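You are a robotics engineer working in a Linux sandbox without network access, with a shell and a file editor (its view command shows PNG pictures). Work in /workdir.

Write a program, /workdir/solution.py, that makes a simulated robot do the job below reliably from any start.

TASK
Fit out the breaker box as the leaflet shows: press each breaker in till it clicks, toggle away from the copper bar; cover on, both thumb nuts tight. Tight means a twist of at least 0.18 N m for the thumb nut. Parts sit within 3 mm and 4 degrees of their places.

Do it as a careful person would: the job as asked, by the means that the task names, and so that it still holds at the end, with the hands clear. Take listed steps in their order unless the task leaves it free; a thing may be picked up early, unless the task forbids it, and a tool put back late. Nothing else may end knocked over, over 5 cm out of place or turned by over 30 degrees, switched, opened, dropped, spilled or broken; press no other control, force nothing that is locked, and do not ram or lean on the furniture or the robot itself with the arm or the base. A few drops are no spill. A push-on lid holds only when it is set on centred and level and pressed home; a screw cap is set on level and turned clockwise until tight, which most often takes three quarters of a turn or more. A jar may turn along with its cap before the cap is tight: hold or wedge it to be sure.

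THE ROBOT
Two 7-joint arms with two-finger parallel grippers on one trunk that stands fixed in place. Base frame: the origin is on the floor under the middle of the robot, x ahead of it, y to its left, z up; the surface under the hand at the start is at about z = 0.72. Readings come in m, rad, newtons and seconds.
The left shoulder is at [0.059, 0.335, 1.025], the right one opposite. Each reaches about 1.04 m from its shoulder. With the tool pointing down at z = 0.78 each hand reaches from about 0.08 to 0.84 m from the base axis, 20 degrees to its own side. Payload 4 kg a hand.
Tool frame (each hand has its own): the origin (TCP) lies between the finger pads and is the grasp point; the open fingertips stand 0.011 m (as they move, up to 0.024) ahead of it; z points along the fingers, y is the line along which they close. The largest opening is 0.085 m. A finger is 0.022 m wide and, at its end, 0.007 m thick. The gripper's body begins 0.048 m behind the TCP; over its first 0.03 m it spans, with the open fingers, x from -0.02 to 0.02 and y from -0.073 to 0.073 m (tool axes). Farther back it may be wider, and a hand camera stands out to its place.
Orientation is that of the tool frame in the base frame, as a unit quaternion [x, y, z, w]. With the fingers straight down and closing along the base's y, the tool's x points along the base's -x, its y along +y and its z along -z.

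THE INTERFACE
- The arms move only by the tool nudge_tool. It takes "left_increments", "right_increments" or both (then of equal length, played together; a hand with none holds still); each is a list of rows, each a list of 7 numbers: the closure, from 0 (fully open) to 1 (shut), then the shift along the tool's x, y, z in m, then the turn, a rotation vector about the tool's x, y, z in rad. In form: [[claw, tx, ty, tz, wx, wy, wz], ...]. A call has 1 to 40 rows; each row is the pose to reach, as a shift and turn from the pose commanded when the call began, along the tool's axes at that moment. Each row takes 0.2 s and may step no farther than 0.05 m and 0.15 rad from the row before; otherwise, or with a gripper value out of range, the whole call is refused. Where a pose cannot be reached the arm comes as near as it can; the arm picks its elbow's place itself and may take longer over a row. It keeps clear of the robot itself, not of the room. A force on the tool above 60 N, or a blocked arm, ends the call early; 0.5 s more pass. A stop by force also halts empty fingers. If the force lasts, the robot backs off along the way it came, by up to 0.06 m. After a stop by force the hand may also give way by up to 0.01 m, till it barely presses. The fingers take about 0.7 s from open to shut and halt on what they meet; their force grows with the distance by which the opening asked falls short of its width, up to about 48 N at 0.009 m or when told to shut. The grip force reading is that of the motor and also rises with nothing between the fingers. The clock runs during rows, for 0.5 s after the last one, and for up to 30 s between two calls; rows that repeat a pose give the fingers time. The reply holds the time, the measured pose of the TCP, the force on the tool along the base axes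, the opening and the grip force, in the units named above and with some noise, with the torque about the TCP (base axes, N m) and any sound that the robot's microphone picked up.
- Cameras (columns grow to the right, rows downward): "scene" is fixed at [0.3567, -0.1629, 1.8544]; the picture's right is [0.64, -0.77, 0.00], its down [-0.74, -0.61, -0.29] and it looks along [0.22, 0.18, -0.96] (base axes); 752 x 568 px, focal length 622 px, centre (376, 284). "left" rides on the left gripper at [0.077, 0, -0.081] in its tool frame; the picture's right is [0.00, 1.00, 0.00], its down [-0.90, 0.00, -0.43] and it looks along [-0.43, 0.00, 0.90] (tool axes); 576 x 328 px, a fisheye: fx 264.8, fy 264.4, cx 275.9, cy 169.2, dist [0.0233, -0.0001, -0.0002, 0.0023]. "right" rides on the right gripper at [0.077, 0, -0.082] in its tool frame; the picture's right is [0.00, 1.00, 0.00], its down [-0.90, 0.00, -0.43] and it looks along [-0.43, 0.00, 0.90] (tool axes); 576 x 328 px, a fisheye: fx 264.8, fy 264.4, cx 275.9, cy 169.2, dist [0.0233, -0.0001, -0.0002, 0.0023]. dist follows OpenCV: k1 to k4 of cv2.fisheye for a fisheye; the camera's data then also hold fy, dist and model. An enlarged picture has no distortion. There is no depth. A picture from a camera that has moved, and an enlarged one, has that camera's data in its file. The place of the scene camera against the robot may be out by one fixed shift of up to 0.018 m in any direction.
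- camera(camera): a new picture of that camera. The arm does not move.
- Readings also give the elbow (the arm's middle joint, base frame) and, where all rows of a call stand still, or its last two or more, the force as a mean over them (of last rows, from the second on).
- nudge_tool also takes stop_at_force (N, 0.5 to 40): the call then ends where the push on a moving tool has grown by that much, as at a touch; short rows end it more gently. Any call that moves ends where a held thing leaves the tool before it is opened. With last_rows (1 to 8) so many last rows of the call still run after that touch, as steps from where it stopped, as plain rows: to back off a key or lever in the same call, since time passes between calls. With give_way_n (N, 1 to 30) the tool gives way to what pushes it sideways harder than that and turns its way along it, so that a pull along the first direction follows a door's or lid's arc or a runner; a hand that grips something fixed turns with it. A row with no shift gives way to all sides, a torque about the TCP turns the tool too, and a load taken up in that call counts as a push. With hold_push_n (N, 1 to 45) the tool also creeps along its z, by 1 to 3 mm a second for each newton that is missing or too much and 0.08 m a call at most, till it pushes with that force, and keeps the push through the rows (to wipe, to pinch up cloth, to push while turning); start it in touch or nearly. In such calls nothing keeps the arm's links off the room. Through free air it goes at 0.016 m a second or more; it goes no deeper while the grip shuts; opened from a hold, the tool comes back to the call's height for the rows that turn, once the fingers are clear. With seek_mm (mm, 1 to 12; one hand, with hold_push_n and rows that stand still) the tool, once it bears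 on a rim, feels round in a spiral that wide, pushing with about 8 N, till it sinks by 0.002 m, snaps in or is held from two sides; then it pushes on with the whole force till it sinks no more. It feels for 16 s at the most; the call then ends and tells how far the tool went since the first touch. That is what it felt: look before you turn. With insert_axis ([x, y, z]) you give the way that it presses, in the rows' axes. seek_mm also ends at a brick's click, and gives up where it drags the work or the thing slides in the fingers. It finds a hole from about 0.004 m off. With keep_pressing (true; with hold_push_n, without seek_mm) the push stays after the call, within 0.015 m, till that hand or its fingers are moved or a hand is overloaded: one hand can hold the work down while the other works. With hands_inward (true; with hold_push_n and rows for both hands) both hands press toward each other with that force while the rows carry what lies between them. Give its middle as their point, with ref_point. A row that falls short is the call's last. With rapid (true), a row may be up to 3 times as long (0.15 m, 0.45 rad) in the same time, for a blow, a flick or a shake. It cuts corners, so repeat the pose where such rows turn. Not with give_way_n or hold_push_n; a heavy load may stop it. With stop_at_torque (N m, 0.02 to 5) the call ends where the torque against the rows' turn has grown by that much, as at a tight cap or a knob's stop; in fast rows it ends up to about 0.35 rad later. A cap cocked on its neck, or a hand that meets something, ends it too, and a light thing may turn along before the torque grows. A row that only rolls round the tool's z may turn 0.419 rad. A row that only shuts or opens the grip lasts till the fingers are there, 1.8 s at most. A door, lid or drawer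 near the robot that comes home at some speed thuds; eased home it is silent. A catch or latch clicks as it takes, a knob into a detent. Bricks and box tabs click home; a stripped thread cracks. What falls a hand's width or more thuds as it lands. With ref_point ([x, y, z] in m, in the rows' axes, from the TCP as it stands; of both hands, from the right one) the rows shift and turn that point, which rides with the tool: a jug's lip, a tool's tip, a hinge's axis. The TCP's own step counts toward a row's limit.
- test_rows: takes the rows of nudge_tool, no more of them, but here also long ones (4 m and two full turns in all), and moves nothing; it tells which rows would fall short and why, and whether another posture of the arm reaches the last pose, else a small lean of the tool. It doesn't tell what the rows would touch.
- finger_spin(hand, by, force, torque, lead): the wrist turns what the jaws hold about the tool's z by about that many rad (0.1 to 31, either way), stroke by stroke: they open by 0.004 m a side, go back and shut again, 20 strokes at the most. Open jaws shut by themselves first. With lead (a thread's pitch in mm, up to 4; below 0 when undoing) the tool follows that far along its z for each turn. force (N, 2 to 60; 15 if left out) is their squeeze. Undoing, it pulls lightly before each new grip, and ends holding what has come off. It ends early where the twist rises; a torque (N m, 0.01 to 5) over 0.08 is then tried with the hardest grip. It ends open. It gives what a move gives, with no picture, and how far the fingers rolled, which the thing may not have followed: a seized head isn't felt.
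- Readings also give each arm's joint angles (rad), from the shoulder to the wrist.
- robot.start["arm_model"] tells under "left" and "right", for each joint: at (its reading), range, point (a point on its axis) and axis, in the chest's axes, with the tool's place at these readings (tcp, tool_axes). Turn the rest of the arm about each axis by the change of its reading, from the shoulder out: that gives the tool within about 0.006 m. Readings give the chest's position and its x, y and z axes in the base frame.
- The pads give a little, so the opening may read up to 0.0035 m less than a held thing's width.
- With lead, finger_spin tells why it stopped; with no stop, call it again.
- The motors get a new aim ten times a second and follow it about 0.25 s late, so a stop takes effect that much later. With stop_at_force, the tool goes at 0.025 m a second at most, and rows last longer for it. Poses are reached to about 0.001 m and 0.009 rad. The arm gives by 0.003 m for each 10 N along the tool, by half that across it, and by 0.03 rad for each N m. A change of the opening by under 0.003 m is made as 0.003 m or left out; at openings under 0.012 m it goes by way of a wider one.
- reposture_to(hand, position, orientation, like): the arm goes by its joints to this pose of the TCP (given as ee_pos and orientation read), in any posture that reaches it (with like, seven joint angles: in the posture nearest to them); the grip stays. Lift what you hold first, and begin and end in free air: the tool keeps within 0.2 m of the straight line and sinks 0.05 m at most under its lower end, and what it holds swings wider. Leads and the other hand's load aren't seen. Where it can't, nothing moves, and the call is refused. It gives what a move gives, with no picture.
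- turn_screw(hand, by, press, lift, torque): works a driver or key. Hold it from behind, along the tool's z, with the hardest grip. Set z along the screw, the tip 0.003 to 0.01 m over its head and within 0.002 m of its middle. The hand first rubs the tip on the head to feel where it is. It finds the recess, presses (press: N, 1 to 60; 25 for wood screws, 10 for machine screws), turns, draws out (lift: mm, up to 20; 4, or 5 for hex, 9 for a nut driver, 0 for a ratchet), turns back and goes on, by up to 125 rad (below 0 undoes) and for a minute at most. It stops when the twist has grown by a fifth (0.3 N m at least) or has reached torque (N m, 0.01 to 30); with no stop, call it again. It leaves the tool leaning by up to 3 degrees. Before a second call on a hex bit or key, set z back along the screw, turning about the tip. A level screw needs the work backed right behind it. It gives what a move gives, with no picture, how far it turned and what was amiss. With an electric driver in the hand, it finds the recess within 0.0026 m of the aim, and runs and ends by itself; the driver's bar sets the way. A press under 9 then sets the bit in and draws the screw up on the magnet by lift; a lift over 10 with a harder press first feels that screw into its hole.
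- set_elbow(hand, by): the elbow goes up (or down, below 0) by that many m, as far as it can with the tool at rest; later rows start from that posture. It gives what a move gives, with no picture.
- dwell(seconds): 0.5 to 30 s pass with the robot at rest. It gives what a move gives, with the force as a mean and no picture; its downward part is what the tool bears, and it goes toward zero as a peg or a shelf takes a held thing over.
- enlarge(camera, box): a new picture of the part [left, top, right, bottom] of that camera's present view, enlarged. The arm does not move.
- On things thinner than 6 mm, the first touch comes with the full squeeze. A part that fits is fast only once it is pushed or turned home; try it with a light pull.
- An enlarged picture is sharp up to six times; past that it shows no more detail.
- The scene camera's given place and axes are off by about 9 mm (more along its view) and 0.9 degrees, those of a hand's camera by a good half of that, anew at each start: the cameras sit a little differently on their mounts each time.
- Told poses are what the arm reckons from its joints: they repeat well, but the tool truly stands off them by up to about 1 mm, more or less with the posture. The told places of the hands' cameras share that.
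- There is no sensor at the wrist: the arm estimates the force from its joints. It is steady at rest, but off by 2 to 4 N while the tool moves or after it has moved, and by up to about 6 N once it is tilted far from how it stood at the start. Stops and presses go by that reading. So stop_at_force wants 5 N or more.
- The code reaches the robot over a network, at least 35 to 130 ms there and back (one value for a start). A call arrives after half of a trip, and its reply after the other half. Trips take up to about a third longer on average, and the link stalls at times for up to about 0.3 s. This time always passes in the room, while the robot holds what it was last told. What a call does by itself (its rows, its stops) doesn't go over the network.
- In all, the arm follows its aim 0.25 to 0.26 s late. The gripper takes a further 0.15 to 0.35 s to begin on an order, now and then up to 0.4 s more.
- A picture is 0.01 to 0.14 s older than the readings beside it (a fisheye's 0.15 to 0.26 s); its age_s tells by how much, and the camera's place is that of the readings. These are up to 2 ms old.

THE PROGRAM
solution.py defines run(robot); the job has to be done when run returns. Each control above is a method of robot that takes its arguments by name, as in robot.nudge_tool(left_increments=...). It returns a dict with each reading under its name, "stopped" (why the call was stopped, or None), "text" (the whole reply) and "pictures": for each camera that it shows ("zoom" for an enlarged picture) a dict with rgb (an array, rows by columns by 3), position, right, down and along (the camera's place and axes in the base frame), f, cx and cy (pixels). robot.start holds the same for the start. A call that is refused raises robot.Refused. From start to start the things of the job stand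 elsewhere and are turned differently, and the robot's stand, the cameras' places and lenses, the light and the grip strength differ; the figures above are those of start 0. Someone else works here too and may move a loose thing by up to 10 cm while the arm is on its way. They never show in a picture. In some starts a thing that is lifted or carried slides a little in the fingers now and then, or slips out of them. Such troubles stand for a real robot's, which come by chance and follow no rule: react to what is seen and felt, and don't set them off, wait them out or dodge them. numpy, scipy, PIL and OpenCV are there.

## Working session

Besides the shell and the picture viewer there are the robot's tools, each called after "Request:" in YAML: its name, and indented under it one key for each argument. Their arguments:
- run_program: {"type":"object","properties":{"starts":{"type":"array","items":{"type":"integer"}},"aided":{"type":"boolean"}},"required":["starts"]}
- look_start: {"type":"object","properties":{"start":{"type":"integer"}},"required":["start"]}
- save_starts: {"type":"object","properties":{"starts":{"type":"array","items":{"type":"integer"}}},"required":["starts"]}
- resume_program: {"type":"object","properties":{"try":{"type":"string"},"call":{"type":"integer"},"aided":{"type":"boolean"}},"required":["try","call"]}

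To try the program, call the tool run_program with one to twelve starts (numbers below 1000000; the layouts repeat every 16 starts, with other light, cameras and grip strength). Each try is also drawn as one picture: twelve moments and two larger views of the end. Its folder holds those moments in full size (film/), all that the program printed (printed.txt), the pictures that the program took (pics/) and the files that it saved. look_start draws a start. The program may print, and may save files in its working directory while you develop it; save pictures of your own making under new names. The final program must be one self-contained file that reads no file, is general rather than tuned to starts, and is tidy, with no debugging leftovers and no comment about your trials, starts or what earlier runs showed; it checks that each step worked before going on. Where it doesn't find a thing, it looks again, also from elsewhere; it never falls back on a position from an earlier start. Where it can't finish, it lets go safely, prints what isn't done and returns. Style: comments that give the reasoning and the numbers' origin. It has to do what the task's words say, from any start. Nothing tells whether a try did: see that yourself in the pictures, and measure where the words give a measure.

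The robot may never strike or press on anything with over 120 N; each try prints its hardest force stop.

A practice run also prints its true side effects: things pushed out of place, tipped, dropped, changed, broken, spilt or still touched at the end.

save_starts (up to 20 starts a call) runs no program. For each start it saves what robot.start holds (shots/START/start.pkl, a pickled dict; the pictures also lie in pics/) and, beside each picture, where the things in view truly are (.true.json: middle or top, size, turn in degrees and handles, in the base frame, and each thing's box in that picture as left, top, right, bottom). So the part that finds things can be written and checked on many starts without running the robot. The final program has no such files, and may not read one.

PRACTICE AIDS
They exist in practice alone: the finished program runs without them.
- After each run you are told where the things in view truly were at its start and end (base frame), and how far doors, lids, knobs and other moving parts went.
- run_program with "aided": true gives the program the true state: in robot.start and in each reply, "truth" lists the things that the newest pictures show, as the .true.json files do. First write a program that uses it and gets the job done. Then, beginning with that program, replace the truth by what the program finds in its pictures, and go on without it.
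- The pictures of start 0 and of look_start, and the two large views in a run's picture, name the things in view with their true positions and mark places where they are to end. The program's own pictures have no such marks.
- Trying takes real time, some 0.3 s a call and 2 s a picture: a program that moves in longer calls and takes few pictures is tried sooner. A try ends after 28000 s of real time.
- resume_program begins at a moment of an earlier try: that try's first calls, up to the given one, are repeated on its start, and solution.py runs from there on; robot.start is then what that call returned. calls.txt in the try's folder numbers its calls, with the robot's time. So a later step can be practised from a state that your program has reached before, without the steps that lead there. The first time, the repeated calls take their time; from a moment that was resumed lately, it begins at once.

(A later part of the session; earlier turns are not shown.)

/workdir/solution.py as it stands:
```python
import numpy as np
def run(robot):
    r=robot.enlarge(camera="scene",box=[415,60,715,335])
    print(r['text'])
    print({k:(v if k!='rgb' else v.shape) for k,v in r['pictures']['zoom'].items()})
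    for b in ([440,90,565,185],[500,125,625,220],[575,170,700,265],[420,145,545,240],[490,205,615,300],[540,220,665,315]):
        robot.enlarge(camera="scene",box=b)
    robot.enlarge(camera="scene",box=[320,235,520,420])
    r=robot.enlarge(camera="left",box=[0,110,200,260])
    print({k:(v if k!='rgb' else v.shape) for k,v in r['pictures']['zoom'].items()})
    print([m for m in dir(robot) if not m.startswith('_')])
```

View /tmp/m.png

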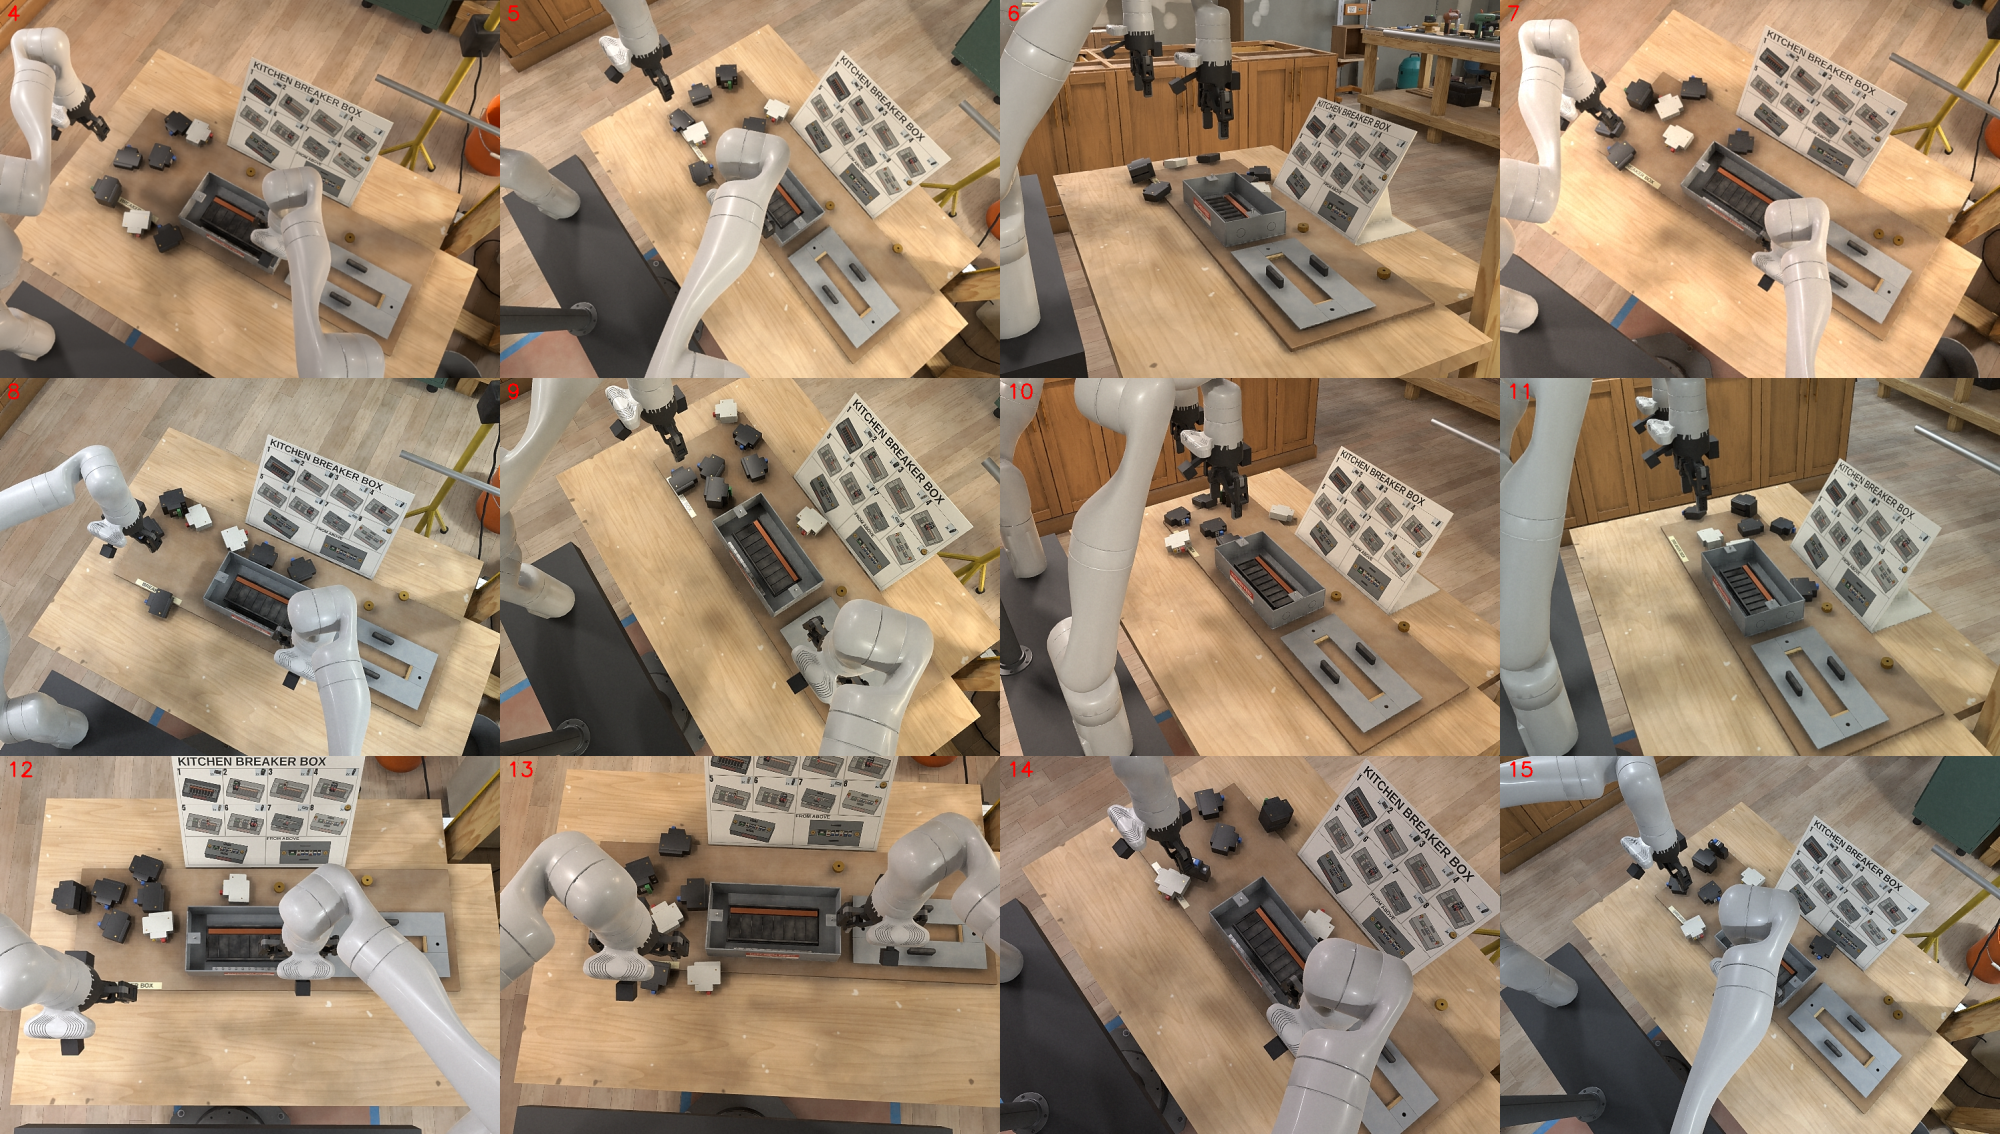

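Request:
run_program:
  starts: [0]
  aided: true

```text
start 0: the program ran to its end; ended at 1 s after 9 calls; force stops 0; side effects: none; picture: runs/002_start0/film.png
truly, at the start (base frame, m): breaker cover middle [0.595, -0.41, 0.753], turned -90.0 degrees; double breaker middle [0.626, 0.138, 0.757], turned -20.0 degrees; ground-fault breaker middle [0.463, 0.212, 0.741], turned -180.0 degrees; single breaker middle [0.745, 0.368, 0.744], turned 79.0 degrees; single breaker middle [0.477, 0.316, 0.744], turned -180.0 degrees; ground-fault breaker middle [0.771, 0.129, 0.744], turned 164.0 degrees; single breaker middle [0.628, 0.386, 0.741], turned 90.0 degrees; single breaker middle [0.821, 0.196, 0.74], turned 0.0 degrees; thumb nut middle [0.729, -0.378, 0.74], turned -161.0 degrees; thumb nut middle [0.745, -0.248, 0.74], turned 116.0 degrees; breaker box middle [0.595, -0.07, 0.771], turned -90.0 degrees; breaker box kit board middle [0.64, -0.11, 0.73], turned -90.0 degrees
truly, at the end (base frame, m): breaker cover middle [0.595, -0.41, 0.753], turned -90.0 degrees; double breaker middle [0.626, 0.138, 0.757], turned -20.0 degrees; ground-fault breaker middle [0.463, 0.212, 0.741], turned -180.0 degrees; single breaker middle [0.745, 0.368, 0.744], turned 79.0 degrees; single breaker middle [0.477, 0.316, 0.744], turned -180.0 degrees; ground-fault breaker middle [0.771, 0.129, 0.744], turned 164.0 degrees; single breaker middle [0.628, 0.386, 0.741], turned 90.0 degrees; single breaker middle [0.821, 0.196, 0.74], turned 0.0 degrees; thumb nut middle [0.729, -0.378, 0.74], turned -161.0 degrees; thumb nut middle [0.745, -0.248, 0.74], turned 116.0 degrees; breaker box middle [0.595, -0.07, 0.771], turned -90.0 degrees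; breaker box kit board middle [0.64, -0.11, 0.73], turned -90.0 degrees
2.07 times; it has an f, cx and cy of its own
{'position': array([ 0.3567, -0.1629,  1.8544]), 'right': array([ 0.6383, -0.7698,  0.    ]), 'down': array([-0.7371, -0.6112, -0.2882]), 'along': array([ 0.2219,  0.184 , -0.9576]), 'f': 1283.9, 'cx': -14.4, 'cy': 462.7, 'age_s': 0.036, 'rgb': (568, 752, 3)}
{'position': array([0.4125, 0.2341, 1.0667]), 'right': array([ 4.e-04,  1.e+00, -9.e-04]), 'down': array([ 0.9029, -0.    ,  0.4299]), 'along': array([ 4.299e-01, -9.000e-04, -9.029e-01]), 'f': 405.1, 'cx': 695.1, 'cy': 245.3, 'age_s': 0.168, 'rgb': (576, 576, 3)}
['Refused', 'start']
```

```bash
cd /workdir && ls -R runs/002_start0; cat runs/002_start0/calls.txt; ls runs
```

```text
runs/002_start0:
calls.txt
film
film.png
pics
printed.txt
solution.py

runs/002_start0/film:
00_0s.png
01_0s.png
02_0s.png
03_0s.png
04_0s.png
05_0s.png
06_1s.png
07_1s.png
08_1s.png
09_1s.png
10_1s.png
11_1s.png

runs/002_start0/pics:
000_left.json
000_left.png
000_right.json
000_right.png
000_scene.json
000_scene.png
001_zoom.json
001_zoom.png
002_zoom.json
002_zoom.png
003_zoom.json
003_zoom.png
004_zoom.json
004_zoom.png
005_zoom.json
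005_zoom.png
006_zoom.json
006_zoom.png
007_zoom.json
007_zoom.png
008_zoom.json
008_zoom.png
009_zoom.json
009_zoom.png
1 0.1 s enlarge
2 0.1 s enlarge
3 0.2 s enlarge
4 0.2 s enlarge
5 0.3 s enlarge
6 0.3 s enlarge
7 0.4 s enlarge
8 0.5 s enlarge
9 0.5 s enlarge
002_start0
```

View /workdir/runs/002_start0/pics/001_zoom.png

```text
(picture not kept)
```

```bash
cd /workdir && cat > /tmp/mont.py <<'E'
import sys,cv2,numpy as np
out=sys.argv[1]; cols=int(sys.argv[2]); w=int(sys.argv[3]); fs=sys.argv[4:]
ims=[]
for f in fs:
    im=cv2.imread(f); s=w/im.shape[1]
    im=cv2.resize(im,None,fx=s,fy=s,interpolation=cv2.INTER_AREA if s<1 else cv2.INTER_CUBIC)
    im=im[:,:w]
    if im.shape[1]<w: im=np.pad(im,((0,0),(0,w-im.shape[1]),(0,0)))
    cv2.putText(im,f.split('/')[-1][:-4],(3,14),0,0.45,(0,0,255),1); ims.append(im)
rows=[]
for i in range(0,len(ims),cols):
    r=ims[i:i+cols]; h=max(x.shape[0] for x in r)
    r=[np.pad(x,((0,h-x.shape[0]),(0,0),(0,0))) for x in r]+[np.zeros((h,w,3),np.uint8)]*(cols-len(r))
    rows.append(np.hstack(r))
cv2.imwrite(out,np.vstack(rows))
E
mkdir -p tools; cp /tmp/mont.py tools/mont.py; python3 tools/mont.py /tmp/m.png 2 752 runs/002_start0/pics/00[2-7]_zoom.png
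```

```text
(no output)
```

View /tmp/m.png

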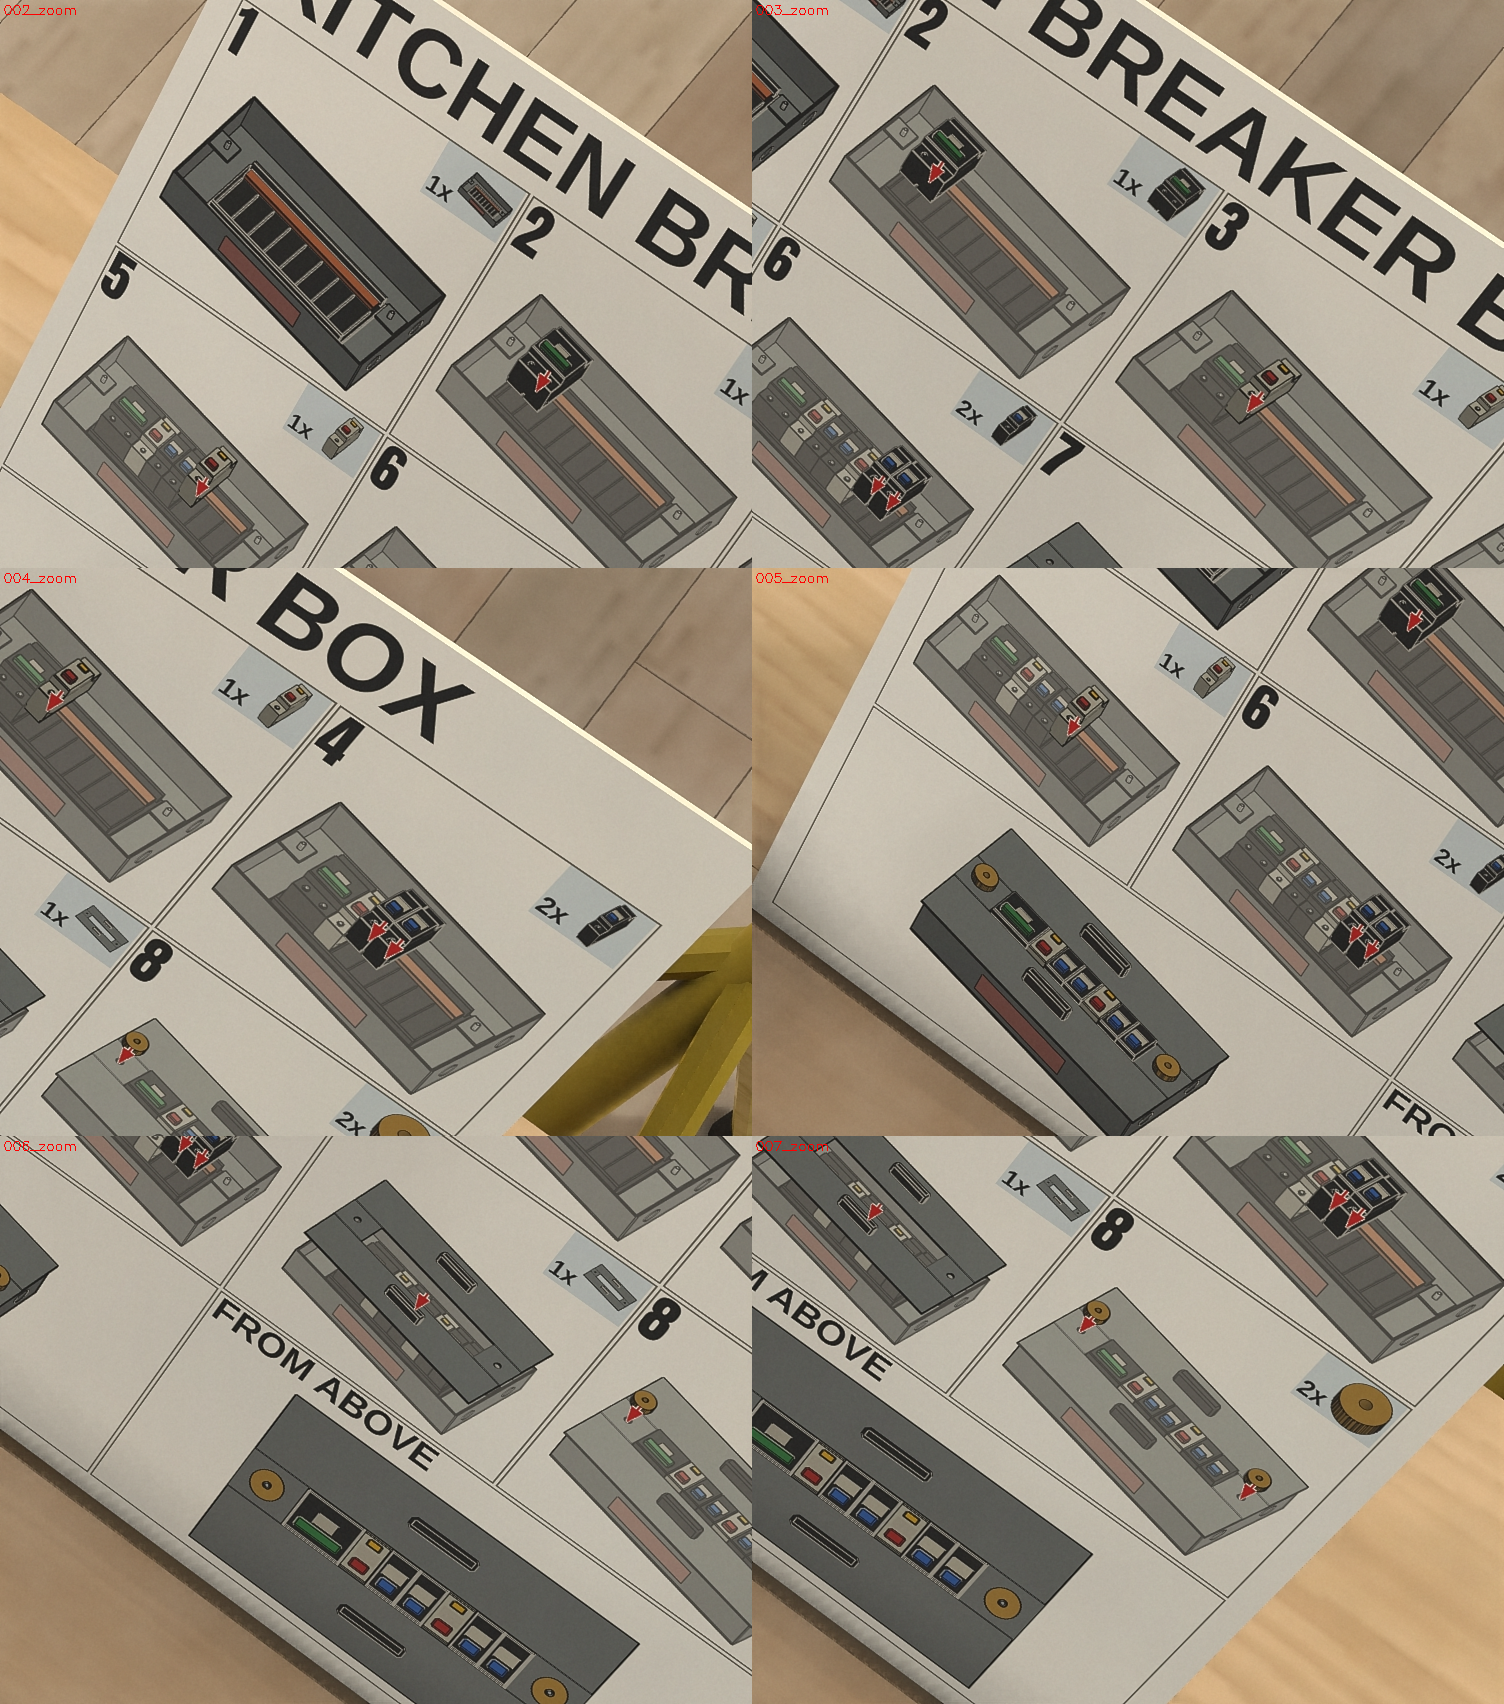

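```bash
cd /workdir && python3 tools/mont.py /tmp/m.png 2 752 runs/002_start0/pics/00[89]_zoom.png; cat runs/002_start0/pics/009_zoom.json; cat runs/002_start0/printed.txt | head -5
```

```text
{"position": [0.4125, 0.2341, 1.0667], "right": [0.0004, 1.0, -0.0009], "down": [0.9029, -0.0, 0.4299], "along": [0.4299, -0.0009, -0.9029], "f": 405.1, "cx": 695.1, "cy": 245.3, "age_s": 0.168}2.07 times; it has an f, cx and cy of its own
{'position': array([ 0.3567, -0.1629,  1.8544]), 'right': array([ 0.6383, -0.7698,  0.    ]), 'down': array([-0.7371, -0.6112, -0.2882]), 'along': array([ 0.2219,  0.184 , -0.9576]), 'f': 1283.9, 'cx': -14.4, 'cy': 462.7, 'age_s': 0.036, 'rgb': (568, 752, 3)}
{'position': array([0.4125, 0.2341, 1.0667]), 'right': array([ 4.e-04,  1.e+00, -9.e-04]), 'down': array([ 0.9029, -0.    ,  0.4299]), 'along': array([ 4.299e-01, -9.000e-04, -9.029e-01]), 'f': 405.1, 'cx': 695.1, 'cy': 245.3, 'age_s': 0.168, 'rgb': (576, 576, 3)}
['Refused', 'start']
```

View /tmp/m.png

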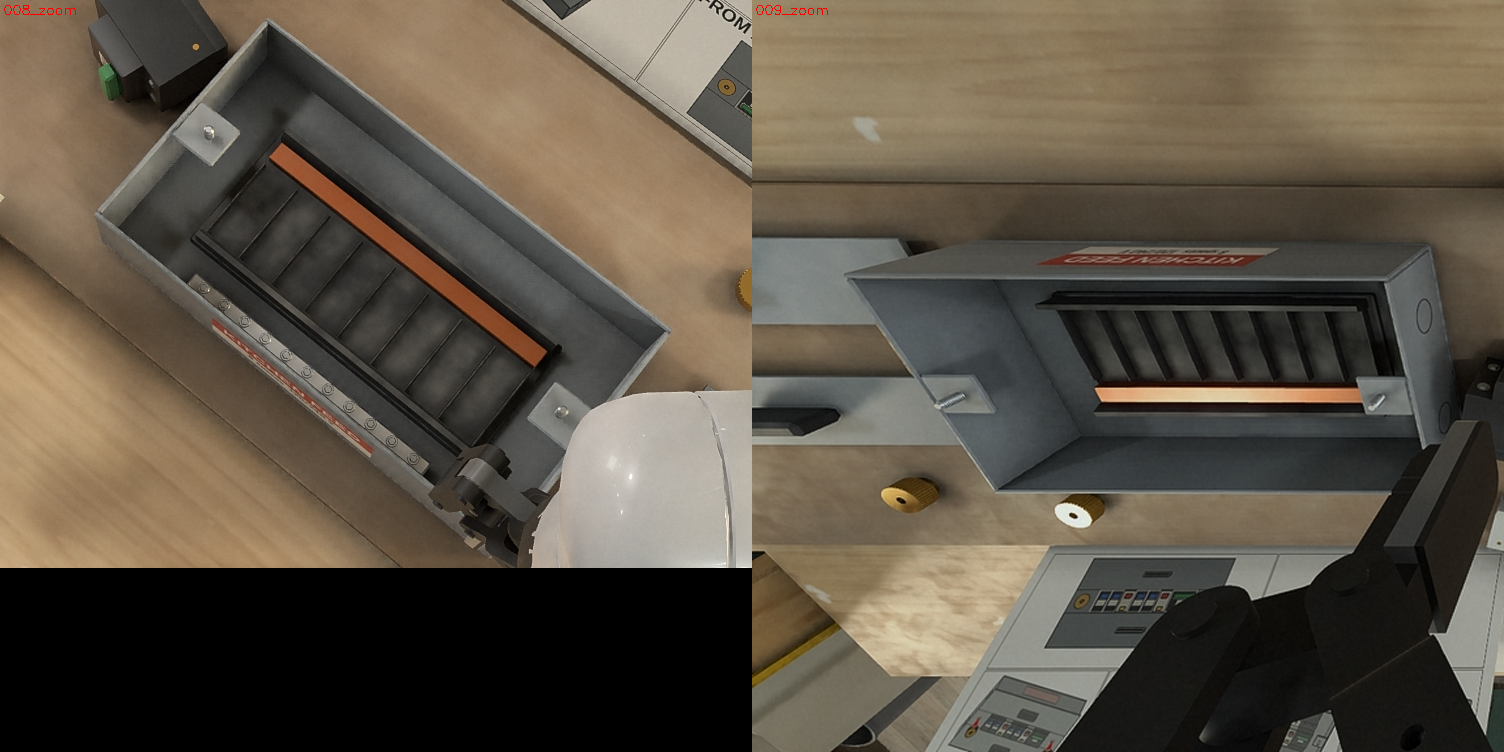

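View /workdir/runs/002_start0/film.png

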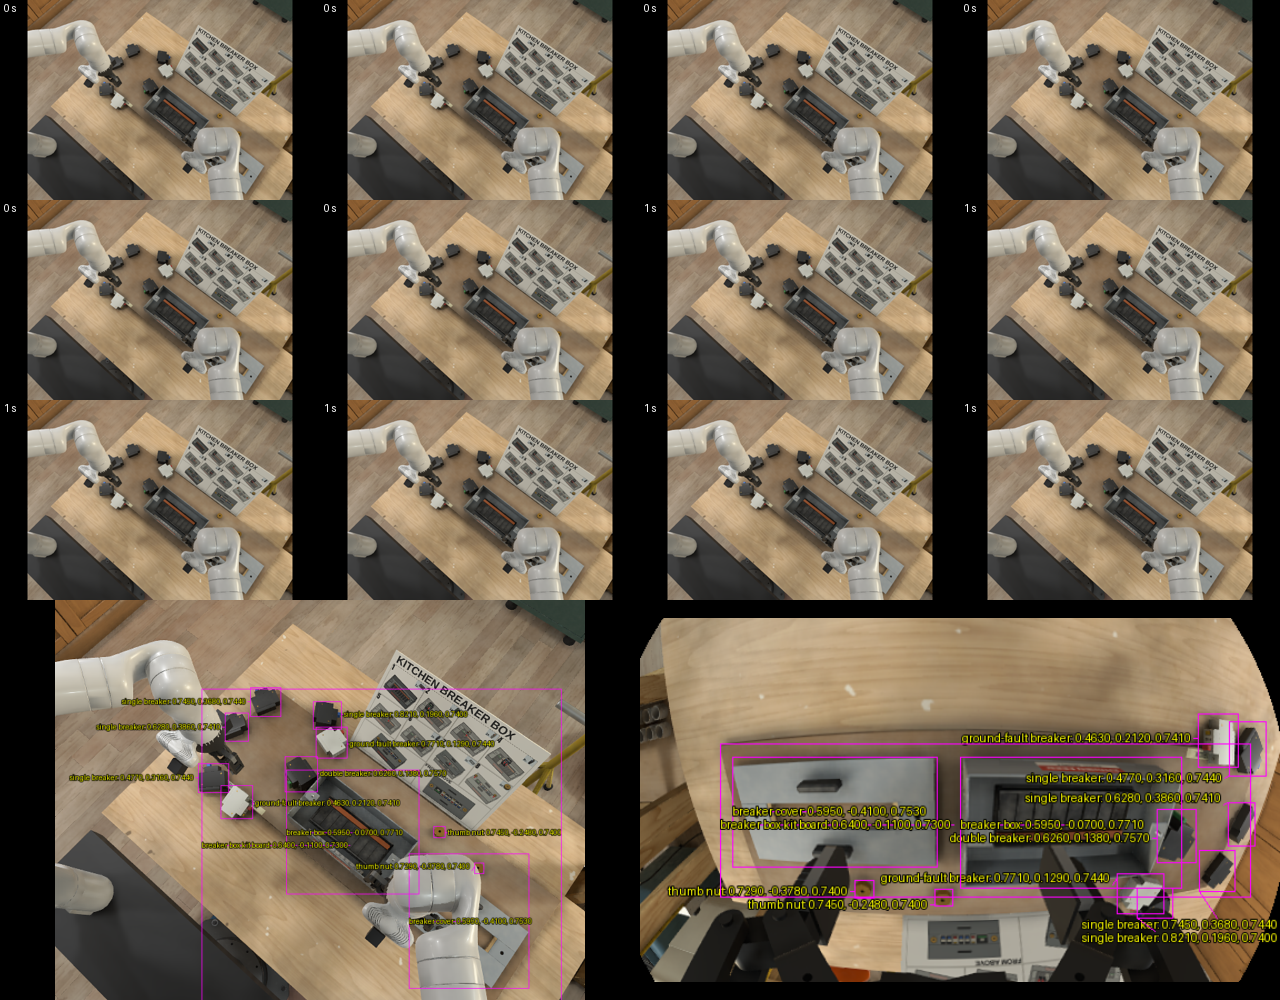

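```bash
mkdir -p /workdir/dev && cd /workdir && cat > dev/base0.py <<'E'
import numpy as np, pickle, cv2
from scipy.spatial.transform import Rotation as Rot
def rv(v): return Rot.from_rotvec(v).as_matrix()
def lg(R): return Rot.from_matrix(R).as_rotvec()
DOWN=np.diag([-1.,1,-1])
def Rz(a): return rv([0,0,a])
def down(yaw,tilt=0): return Rz(yaw)@DOWN@rv([0,tilt,0])
class Bot:
    def __init__(s,robot):
        s.r=robot; s.last=robot.start; s.claw={'left':0.,'right':0.}; s.log=[]
    def pose(s,h): return np.array(s.last[h+'_ee_pos']),Rot.from_quat(s.last[h+'_orientation']).as_matrix()
    def call(s,name,**k):
        r=getattr(s.r,name)(**k)
        if 'left_ee_pos' in r: s.last=r
        return r
    def move(s,h,p,R=None,claw=None,step=0.04,astep=0.13,hold=0,**k):
        p0,R0=s.pose(h)
        if R is None: R=R0
        if claw is not None: s.claw[h]=claw
        d=R0.T@(np.array(p)-p0); w=lg(R0.T@R)
        n=int(max(1,np.ceil(np.linalg.norm(d)/step),np.ceil(np.linalg.norm(w)/astep)))
        rows=[[s.claw[h],*(d*i/n),*(w*i/n)] for i in range(1,n+1)]
        rows+=[rows[-1]]*hold
        return s.call('nudge_tool',**{h+'_increments':[[float(x) for x in r] for r in rows]},**k)
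    def shot(s,h,box=None,tag=''):
        r=s.r.camera(camera=h) if box is None else s.r.enlarge(camera=h,box=box)
        p=r['pictures'][h if box is None else 'zoom']
        s.log.append(dict(pic=p,hand=h,tag=tag,last={k:v for k,v in s.last.items() if k!='pictures'},truth=r.get('truth')))
        return p
    def save(s): pickle.dump(s.log,open('log.pkl','wb'))
E
cat dev/base0.py > solution.py; cat >> solution.py <<'E'
def run(robot):
    b=Bot(robot)
    print(robot.start.get('truth'))
    r=b.move('right',[0.45,-0.35,1.05],down(0))
    print(r['text']); print(r.keys()); print(r['pictures'].keys())
    T=np.array([0.762,0.396,0.769])
    # look at upright breaker from around
    for yaw,tilt in [(0,0),(-0.8,0),(-1.6,0),(-2.4,0),(-3.1,0),(-2.4,0),(-1.6,0),(-0.8,0),(0,0),(0.8,0),(1.6,0),(2.4,0),(3.1,0)]:
        R=down(yaw,0)
        cam=R@np.array([0.077,0,-0.081]); al=R@np.array([-0.43,0,0.9])
        p=T-R@np.array([0.02,0,0])+[0,0,0.09]
        r=b.move('left',p,R,hold=1)
        print(yaw,r['stopped'],np.round(np.array(r['left_ee_pos'])-p,4),np.round(lg(b.pose('left')[1].T@R),3),r['left_joint angles'],r['time_s'])
        if yaw<0 or True: b.shot('left',[200,90,352,242])
    b.shot('left')
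    b.save()
E
```

```text
(no output)
```

Request:
run_program:
  starts: [15]
  aided: true

```text
start 15: the program ran to its end; ended at 23 s after 28 calls; force stops 0; side effects: none; picture: runs/003_start15/film.png
truly, at the start (base frame, m): breaker cover middle [0.595, -0.36, 0.753], turned -90.0 degrees; double breaker middle [0.703, 0.393, 0.757], turned -177.0 degrees; ground-fault breaker middle [0.494, 0.213, 0.744], turned 105.0 degrees; single breaker middle [0.624, 0.28, 0.744], turned 78.0 degrees; single breaker middle [0.568, 0.395, 0.744], turned -51.0 degrees; ground-fault breaker middle [0.768, 0.228, 0.744], turned 3.0 degrees; single breaker middle [0.762, 0.396, 0.769], turned -169.0 degrees; single breaker middle [0.756, -0.123, 0.744], turned 14.0 degrees; thumb nut middle [0.765, -0.431, 0.74], turned -167.0 degrees; thumb nut middle [0.78, -0.383, 0.74], turned -111.0 degrees; breaker box middle [0.595, -0.02, 0.771], turned -90.0 degrees; breaker box kit board middle [0.64, -0.06, 0.73], turned -90.0 degrees
truly, at the end (base frame, m): breaker cover middle [0.595, -0.36, 0.753], turned -90.0 degrees; double breaker middle [0.703, 0.393, 0.757], turned -177.0 degrees; ground-fault breaker middle [0.494, 0.213, 0.744], turned 105.0 degrees; single breaker middle [0.624, 0.28, 0.744], turned 78.0 degrees; single breaker middle [0.568, 0.395, 0.744], turned -51.0 degrees; ground-fault breaker middle [0.768, 0.228, 0.744], turned 3.0 degrees; single breaker middle [0.762, 0.396, 0.769], turned -169.0 degrees; single breaker middle [0.756, -0.123, 0.744], turned 14.0 degrees; thumb nut middle [0.765, -0.431, 0.74], turned -167.0 degrees; thumb nut middle [0.78, -0.383, 0.74], turned -111.0 degrees
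2
left_joint angles: [-0.225, 0.408, -0.672, 1.449, 0.255, 1.374, 2.686]
left_elbow: [0.218, 0.3731, 1.413]
right_ee_pos: [0.45, -0.3508, 1.0501]
right_orientation: [0.0, 1.0, 0.001, 0.001]
right_wrist_force: [1.1, 0.2, 0.1]
right_torque: [-0.1, 0.22, -0.06]
right_grip_width: 0.0851
right_gripper_force: 0.0
right_joint angles: [-0.485, 0.248, -0.546, 1.6, 0.131, 1.33, 3.063]
right_elbow: [0.1459, -0.3819, 1.4341]
right joints allow a turn about the tool's z of: [6.283, 0.0]
chest position: [-0.0, 0.0001, 1.0248]
chest axes: [[1.0, -0.0001, 0.0], [0.0001, 1.0, 0.0], [0.0, 0.0, 1.0]]
dict_keys(['stopped', 'text', 'time_s', 'left_ee_pos', 'left_orientation', 'left_wrist_force', 'left_torque', 'left_grip_width', 'left_gripper_force', 'left_joint angles', 'left_elbow', 'right_ee_pos', 'right_orientation', 'right_wrist_force', 'right_torque', 'right_grip_width', 'right_gripper_force', 'right_joint angles', 'right_elbow', "right joints allow a turn about the tool's z of", 'chest position', 'chest axes', 'truth', 'pictures'])
dict_keys([])
0 None [-0.0129 -0.0066  0.0081] [0.004 0.004 0.002] [-0.192, 1.351, -1.365, 0.284, 1.316, 1.723, 3.051] 6.2
-0.8 None [-0.0071  0.0077  0.0074] [0.005 0.    0.792] [-0.19, 1.372, -1.517, 0.283, 1.464, 1.745, 3.053] 7.2
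-1.6 None [0.006  0.0125 0.0072] [ 0.003 -0.     1.56 ] [-0.195, 1.398, -1.733, 0.311, 1.676, 1.782, 3.065] 8.4
-2.4 None [0.0194 0.0056 0.007 ] [0.007 0.003 2.338] [-0.215, 1.401, -1.735, 0.349, 1.667, 1.778, 3.065] 9.3
-3.1 None [ 0.0232 -0.0066  0.0068] [ 0.018 -0.009  3.014] [-0.234, 1.403, -1.735, 0.398, 1.663, 1.777, 3.06] 10.2
-2.4 None [0.0163 0.0054 0.006 ] [0.022 0.006 2.292] [-0.25, 1.407, -1.738, 0.436, 1.656, 1.773, 3.061] 11.2
-1.6 None [0.0013 0.0116 0.0062] [0.016 0.012 1.484] [-0.253, 1.407, -1.738, 0.443, 1.655, 1.773, 3.063] 12.1
-0.8 None [-0.0145  0.0055  0.006 ] [0.019 0.019 0.666] [-0.269, 1.408, -1.737, 0.483, 1.655, 1.77, 3.056] 13.0
0 None [-0.0148 -0.0056  0.0035] [ 0.002  0.016 -0.088] [-0.236, 1.407, -1.726, 0.391, 1.655, 1.766, 3.07] 14.1
0.8 None [-0.     -0.001   0.0001] [-0.002  0.006  0.003] [-0.154, 1.395, -1.63, 0.14, 1.606, 1.749, 2.353] 16.4
1.6 None [ 0.0004  0.0004 -0.0002] [ 0.003  0.    -0.001] [-0.255, 1.405, -1.689, 0.349, 1.623, 1.772, 1.443] 18.7
2.4 None [-0.0009 -0.0001  0.0003] [0.    0.    0.001] [-0.33, 1.419, -1.74, 0.546, 1.637, 1.789, 0.518] 21.1
3.1 None [ 0.0004  0.0008 -0.0001] [-0.002 -0.002 -0.002] [-0.337, 1.419, -1.733, 0.602, 1.62, 1.787, -0.229] 23.2
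```

```bash
cd /workdir && ls runs/003_start15 runs/003_start15/pics | head -50; python3 tools/mont.py /tmp/m.png 3 576 runs/003_start15/pics/001_zoom.png runs/003_start15/pics/01[0-3]_zoom.png runs/003_start15/pics/014_left.png
```

```text
runs/003_start15:
calls.txt
film
film.png
log.pkl
pics
printed.txt
solution.py

runs/003_start15/pics:
000_left.json
000_left.png
000_right.json
000_right.png
000_scene.json
000_scene.png
004_zoom.json
004_zoom.png
006_zoom.json
006_zoom.png
008_zoom.json
008_zoom.png
010_zoom.json
010_zoom.png
012_zoom.json
012_zoom.png
015_zoom.json
015_zoom.png
017_zoom.json
017_zoom.png
019_zoom.json
019_zoom.png
021_zoom.json
021_zoom.png
024_zoom.json
024_zoom.png
026_zoom.json
026_zoom.png
028_zoom.json
028_zoom.png
031_zoom.json
031_zoom.png
032_left.json
032_left.png[ WARN:0@0.006] global loadsave.cpp:275 findDecoder imread_('runs/003_start15/pics/001_zoom.png'): can't open/read file: check file path/integrity
Traceback (most recent call last):
  File "/workdir/tools/mont.py", line 5, in <module>
    im=cv2.imread(f); s=w/im.shape[1]
                          ^^^^^^^^
AttributeError: 'NoneType' object has no attribute 'shape'
```

View /tmp/m.png

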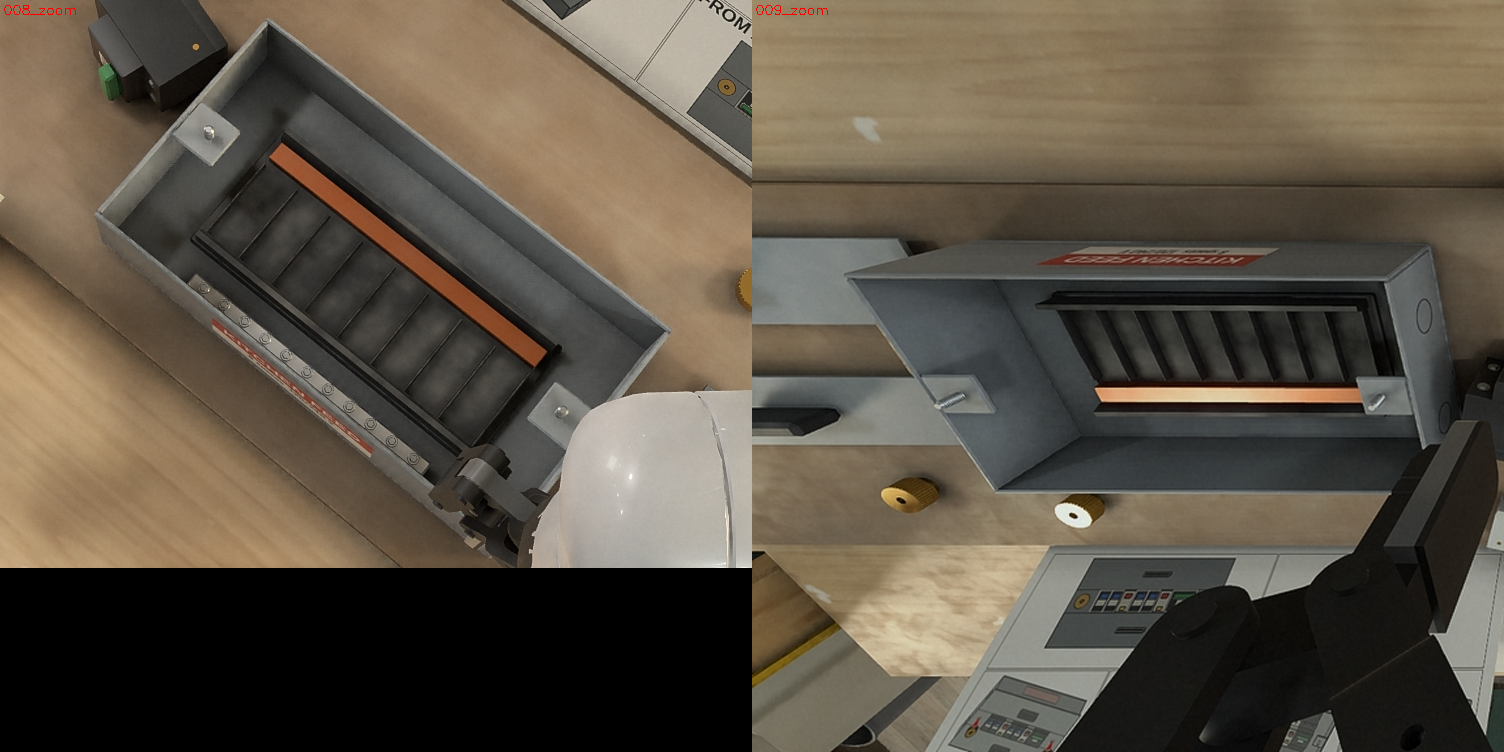

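```bash
cd /workdir && P=runs/003_start15/pics; python3 tools/mont.py /tmp/m.png 3 576 $P/004_zoom.png $P/02[468]_zoom.png $P/031_zoom.png $P/032_left.png; cat $P/004_zoom.json
```

```text
{"position": [0.6924, 0.3887, 0.9471], "right": [-0.0018, 1.0, 0.0035], "down": [0.9014, 0.0002, 0.4332], "along": [0.4332, 0.0039, -0.9014], "f": 949.0, "cx": 287.4, "cy": 300.6, "age_s": 0.174}
```

View /tmp/m.png

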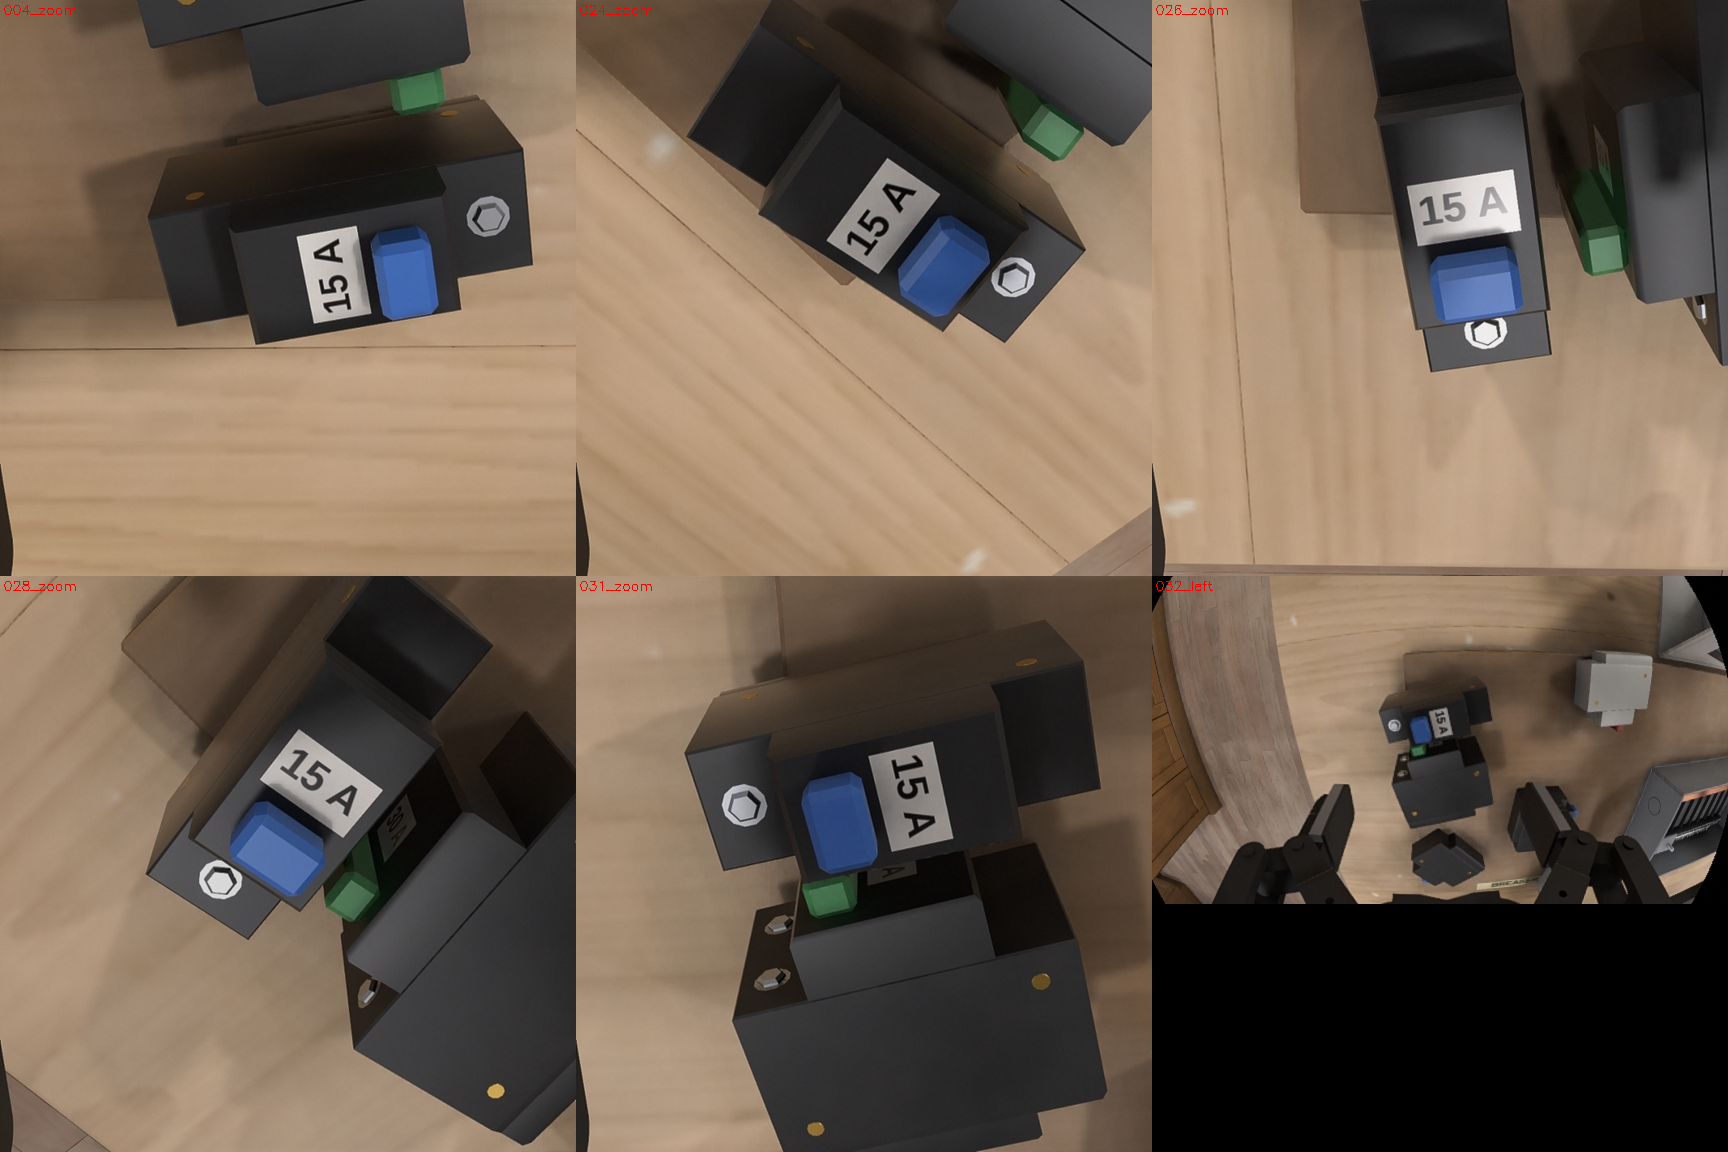

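```bash
cd /workdir && cat dev/base0.py > solution.py; cat >> solution.py <<'E'
CAM=np.array([0.077,0,-0.081]); AL=np.array([-0.43,0,0.903])
def view(b,h,T,yaw,tilt,dist,half,tag):
    R=down(yaw,tilt)
    p=np.array(T)-R@(CAM+AL*dist)
    r=b.move(h,p,R,hold=1)
    print(tag,yaw,tilt,np.round(p,3),r['stopped'],np.round(np.array(r[h+'_ee_pos'])-p,4),np.round(lg(b.pose(h)[1].T@R),3),r[h+'_joint angles'],r['time_s'])
    b.shot(h,[276-half,169-half,276+half,169+half],tag)
def run(robot):
    b=Bot(robot)
    r=b.move('right',[0.45,-0.40,1.05],down(0.5))
    T=[0.494,0.213,0.75]
    view(b,'left',T,0,0.44,0.22,70,'gf')
    for yaw in (0,1.1,2.2,3.3,4.4,5.2):
        view(b,'left',T,yaw,-0.3,0.22,70,'gf')
    for yaw in (4.4,3.3,2.2,1.1):
        b.move('left',[0.5,0.2,0.95],down(yaw))
    T=[0.595,-0.02,0.77]
    view(b,'left',T,0,0.44,0.3,140,'box')
    view(b,'left',T,0,0,0.3,140,'box')
    for yaw in (0.8,1.57,2.4,3.14,3.9,4.7):
        view(b,'left',T,yaw,0,0.3,140,'box')
    T=[0.595,0.06,0.75]
    for yaw in (4.7,3.14,1.57,0):
        view(b,'left',T,yaw,0,0.22,80,'slot')
    b.move('left',[0.45,0.3,1.0],down(0))
    T=[0.595,-0.36,0.75]
    for yaw in (0.3,1.57,3.14,4.7):
        view(b,'right',T,yaw,0,0.3,140,'cover')
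    T=[0.77,-0.4,0.74]
    for yaw in (3.14,1.57,0.3):
        view(b,'right',T,yaw,0,0.25,50,'nut')
    b.shot('right')
    b.save()
E
```

```text
(no output)
```

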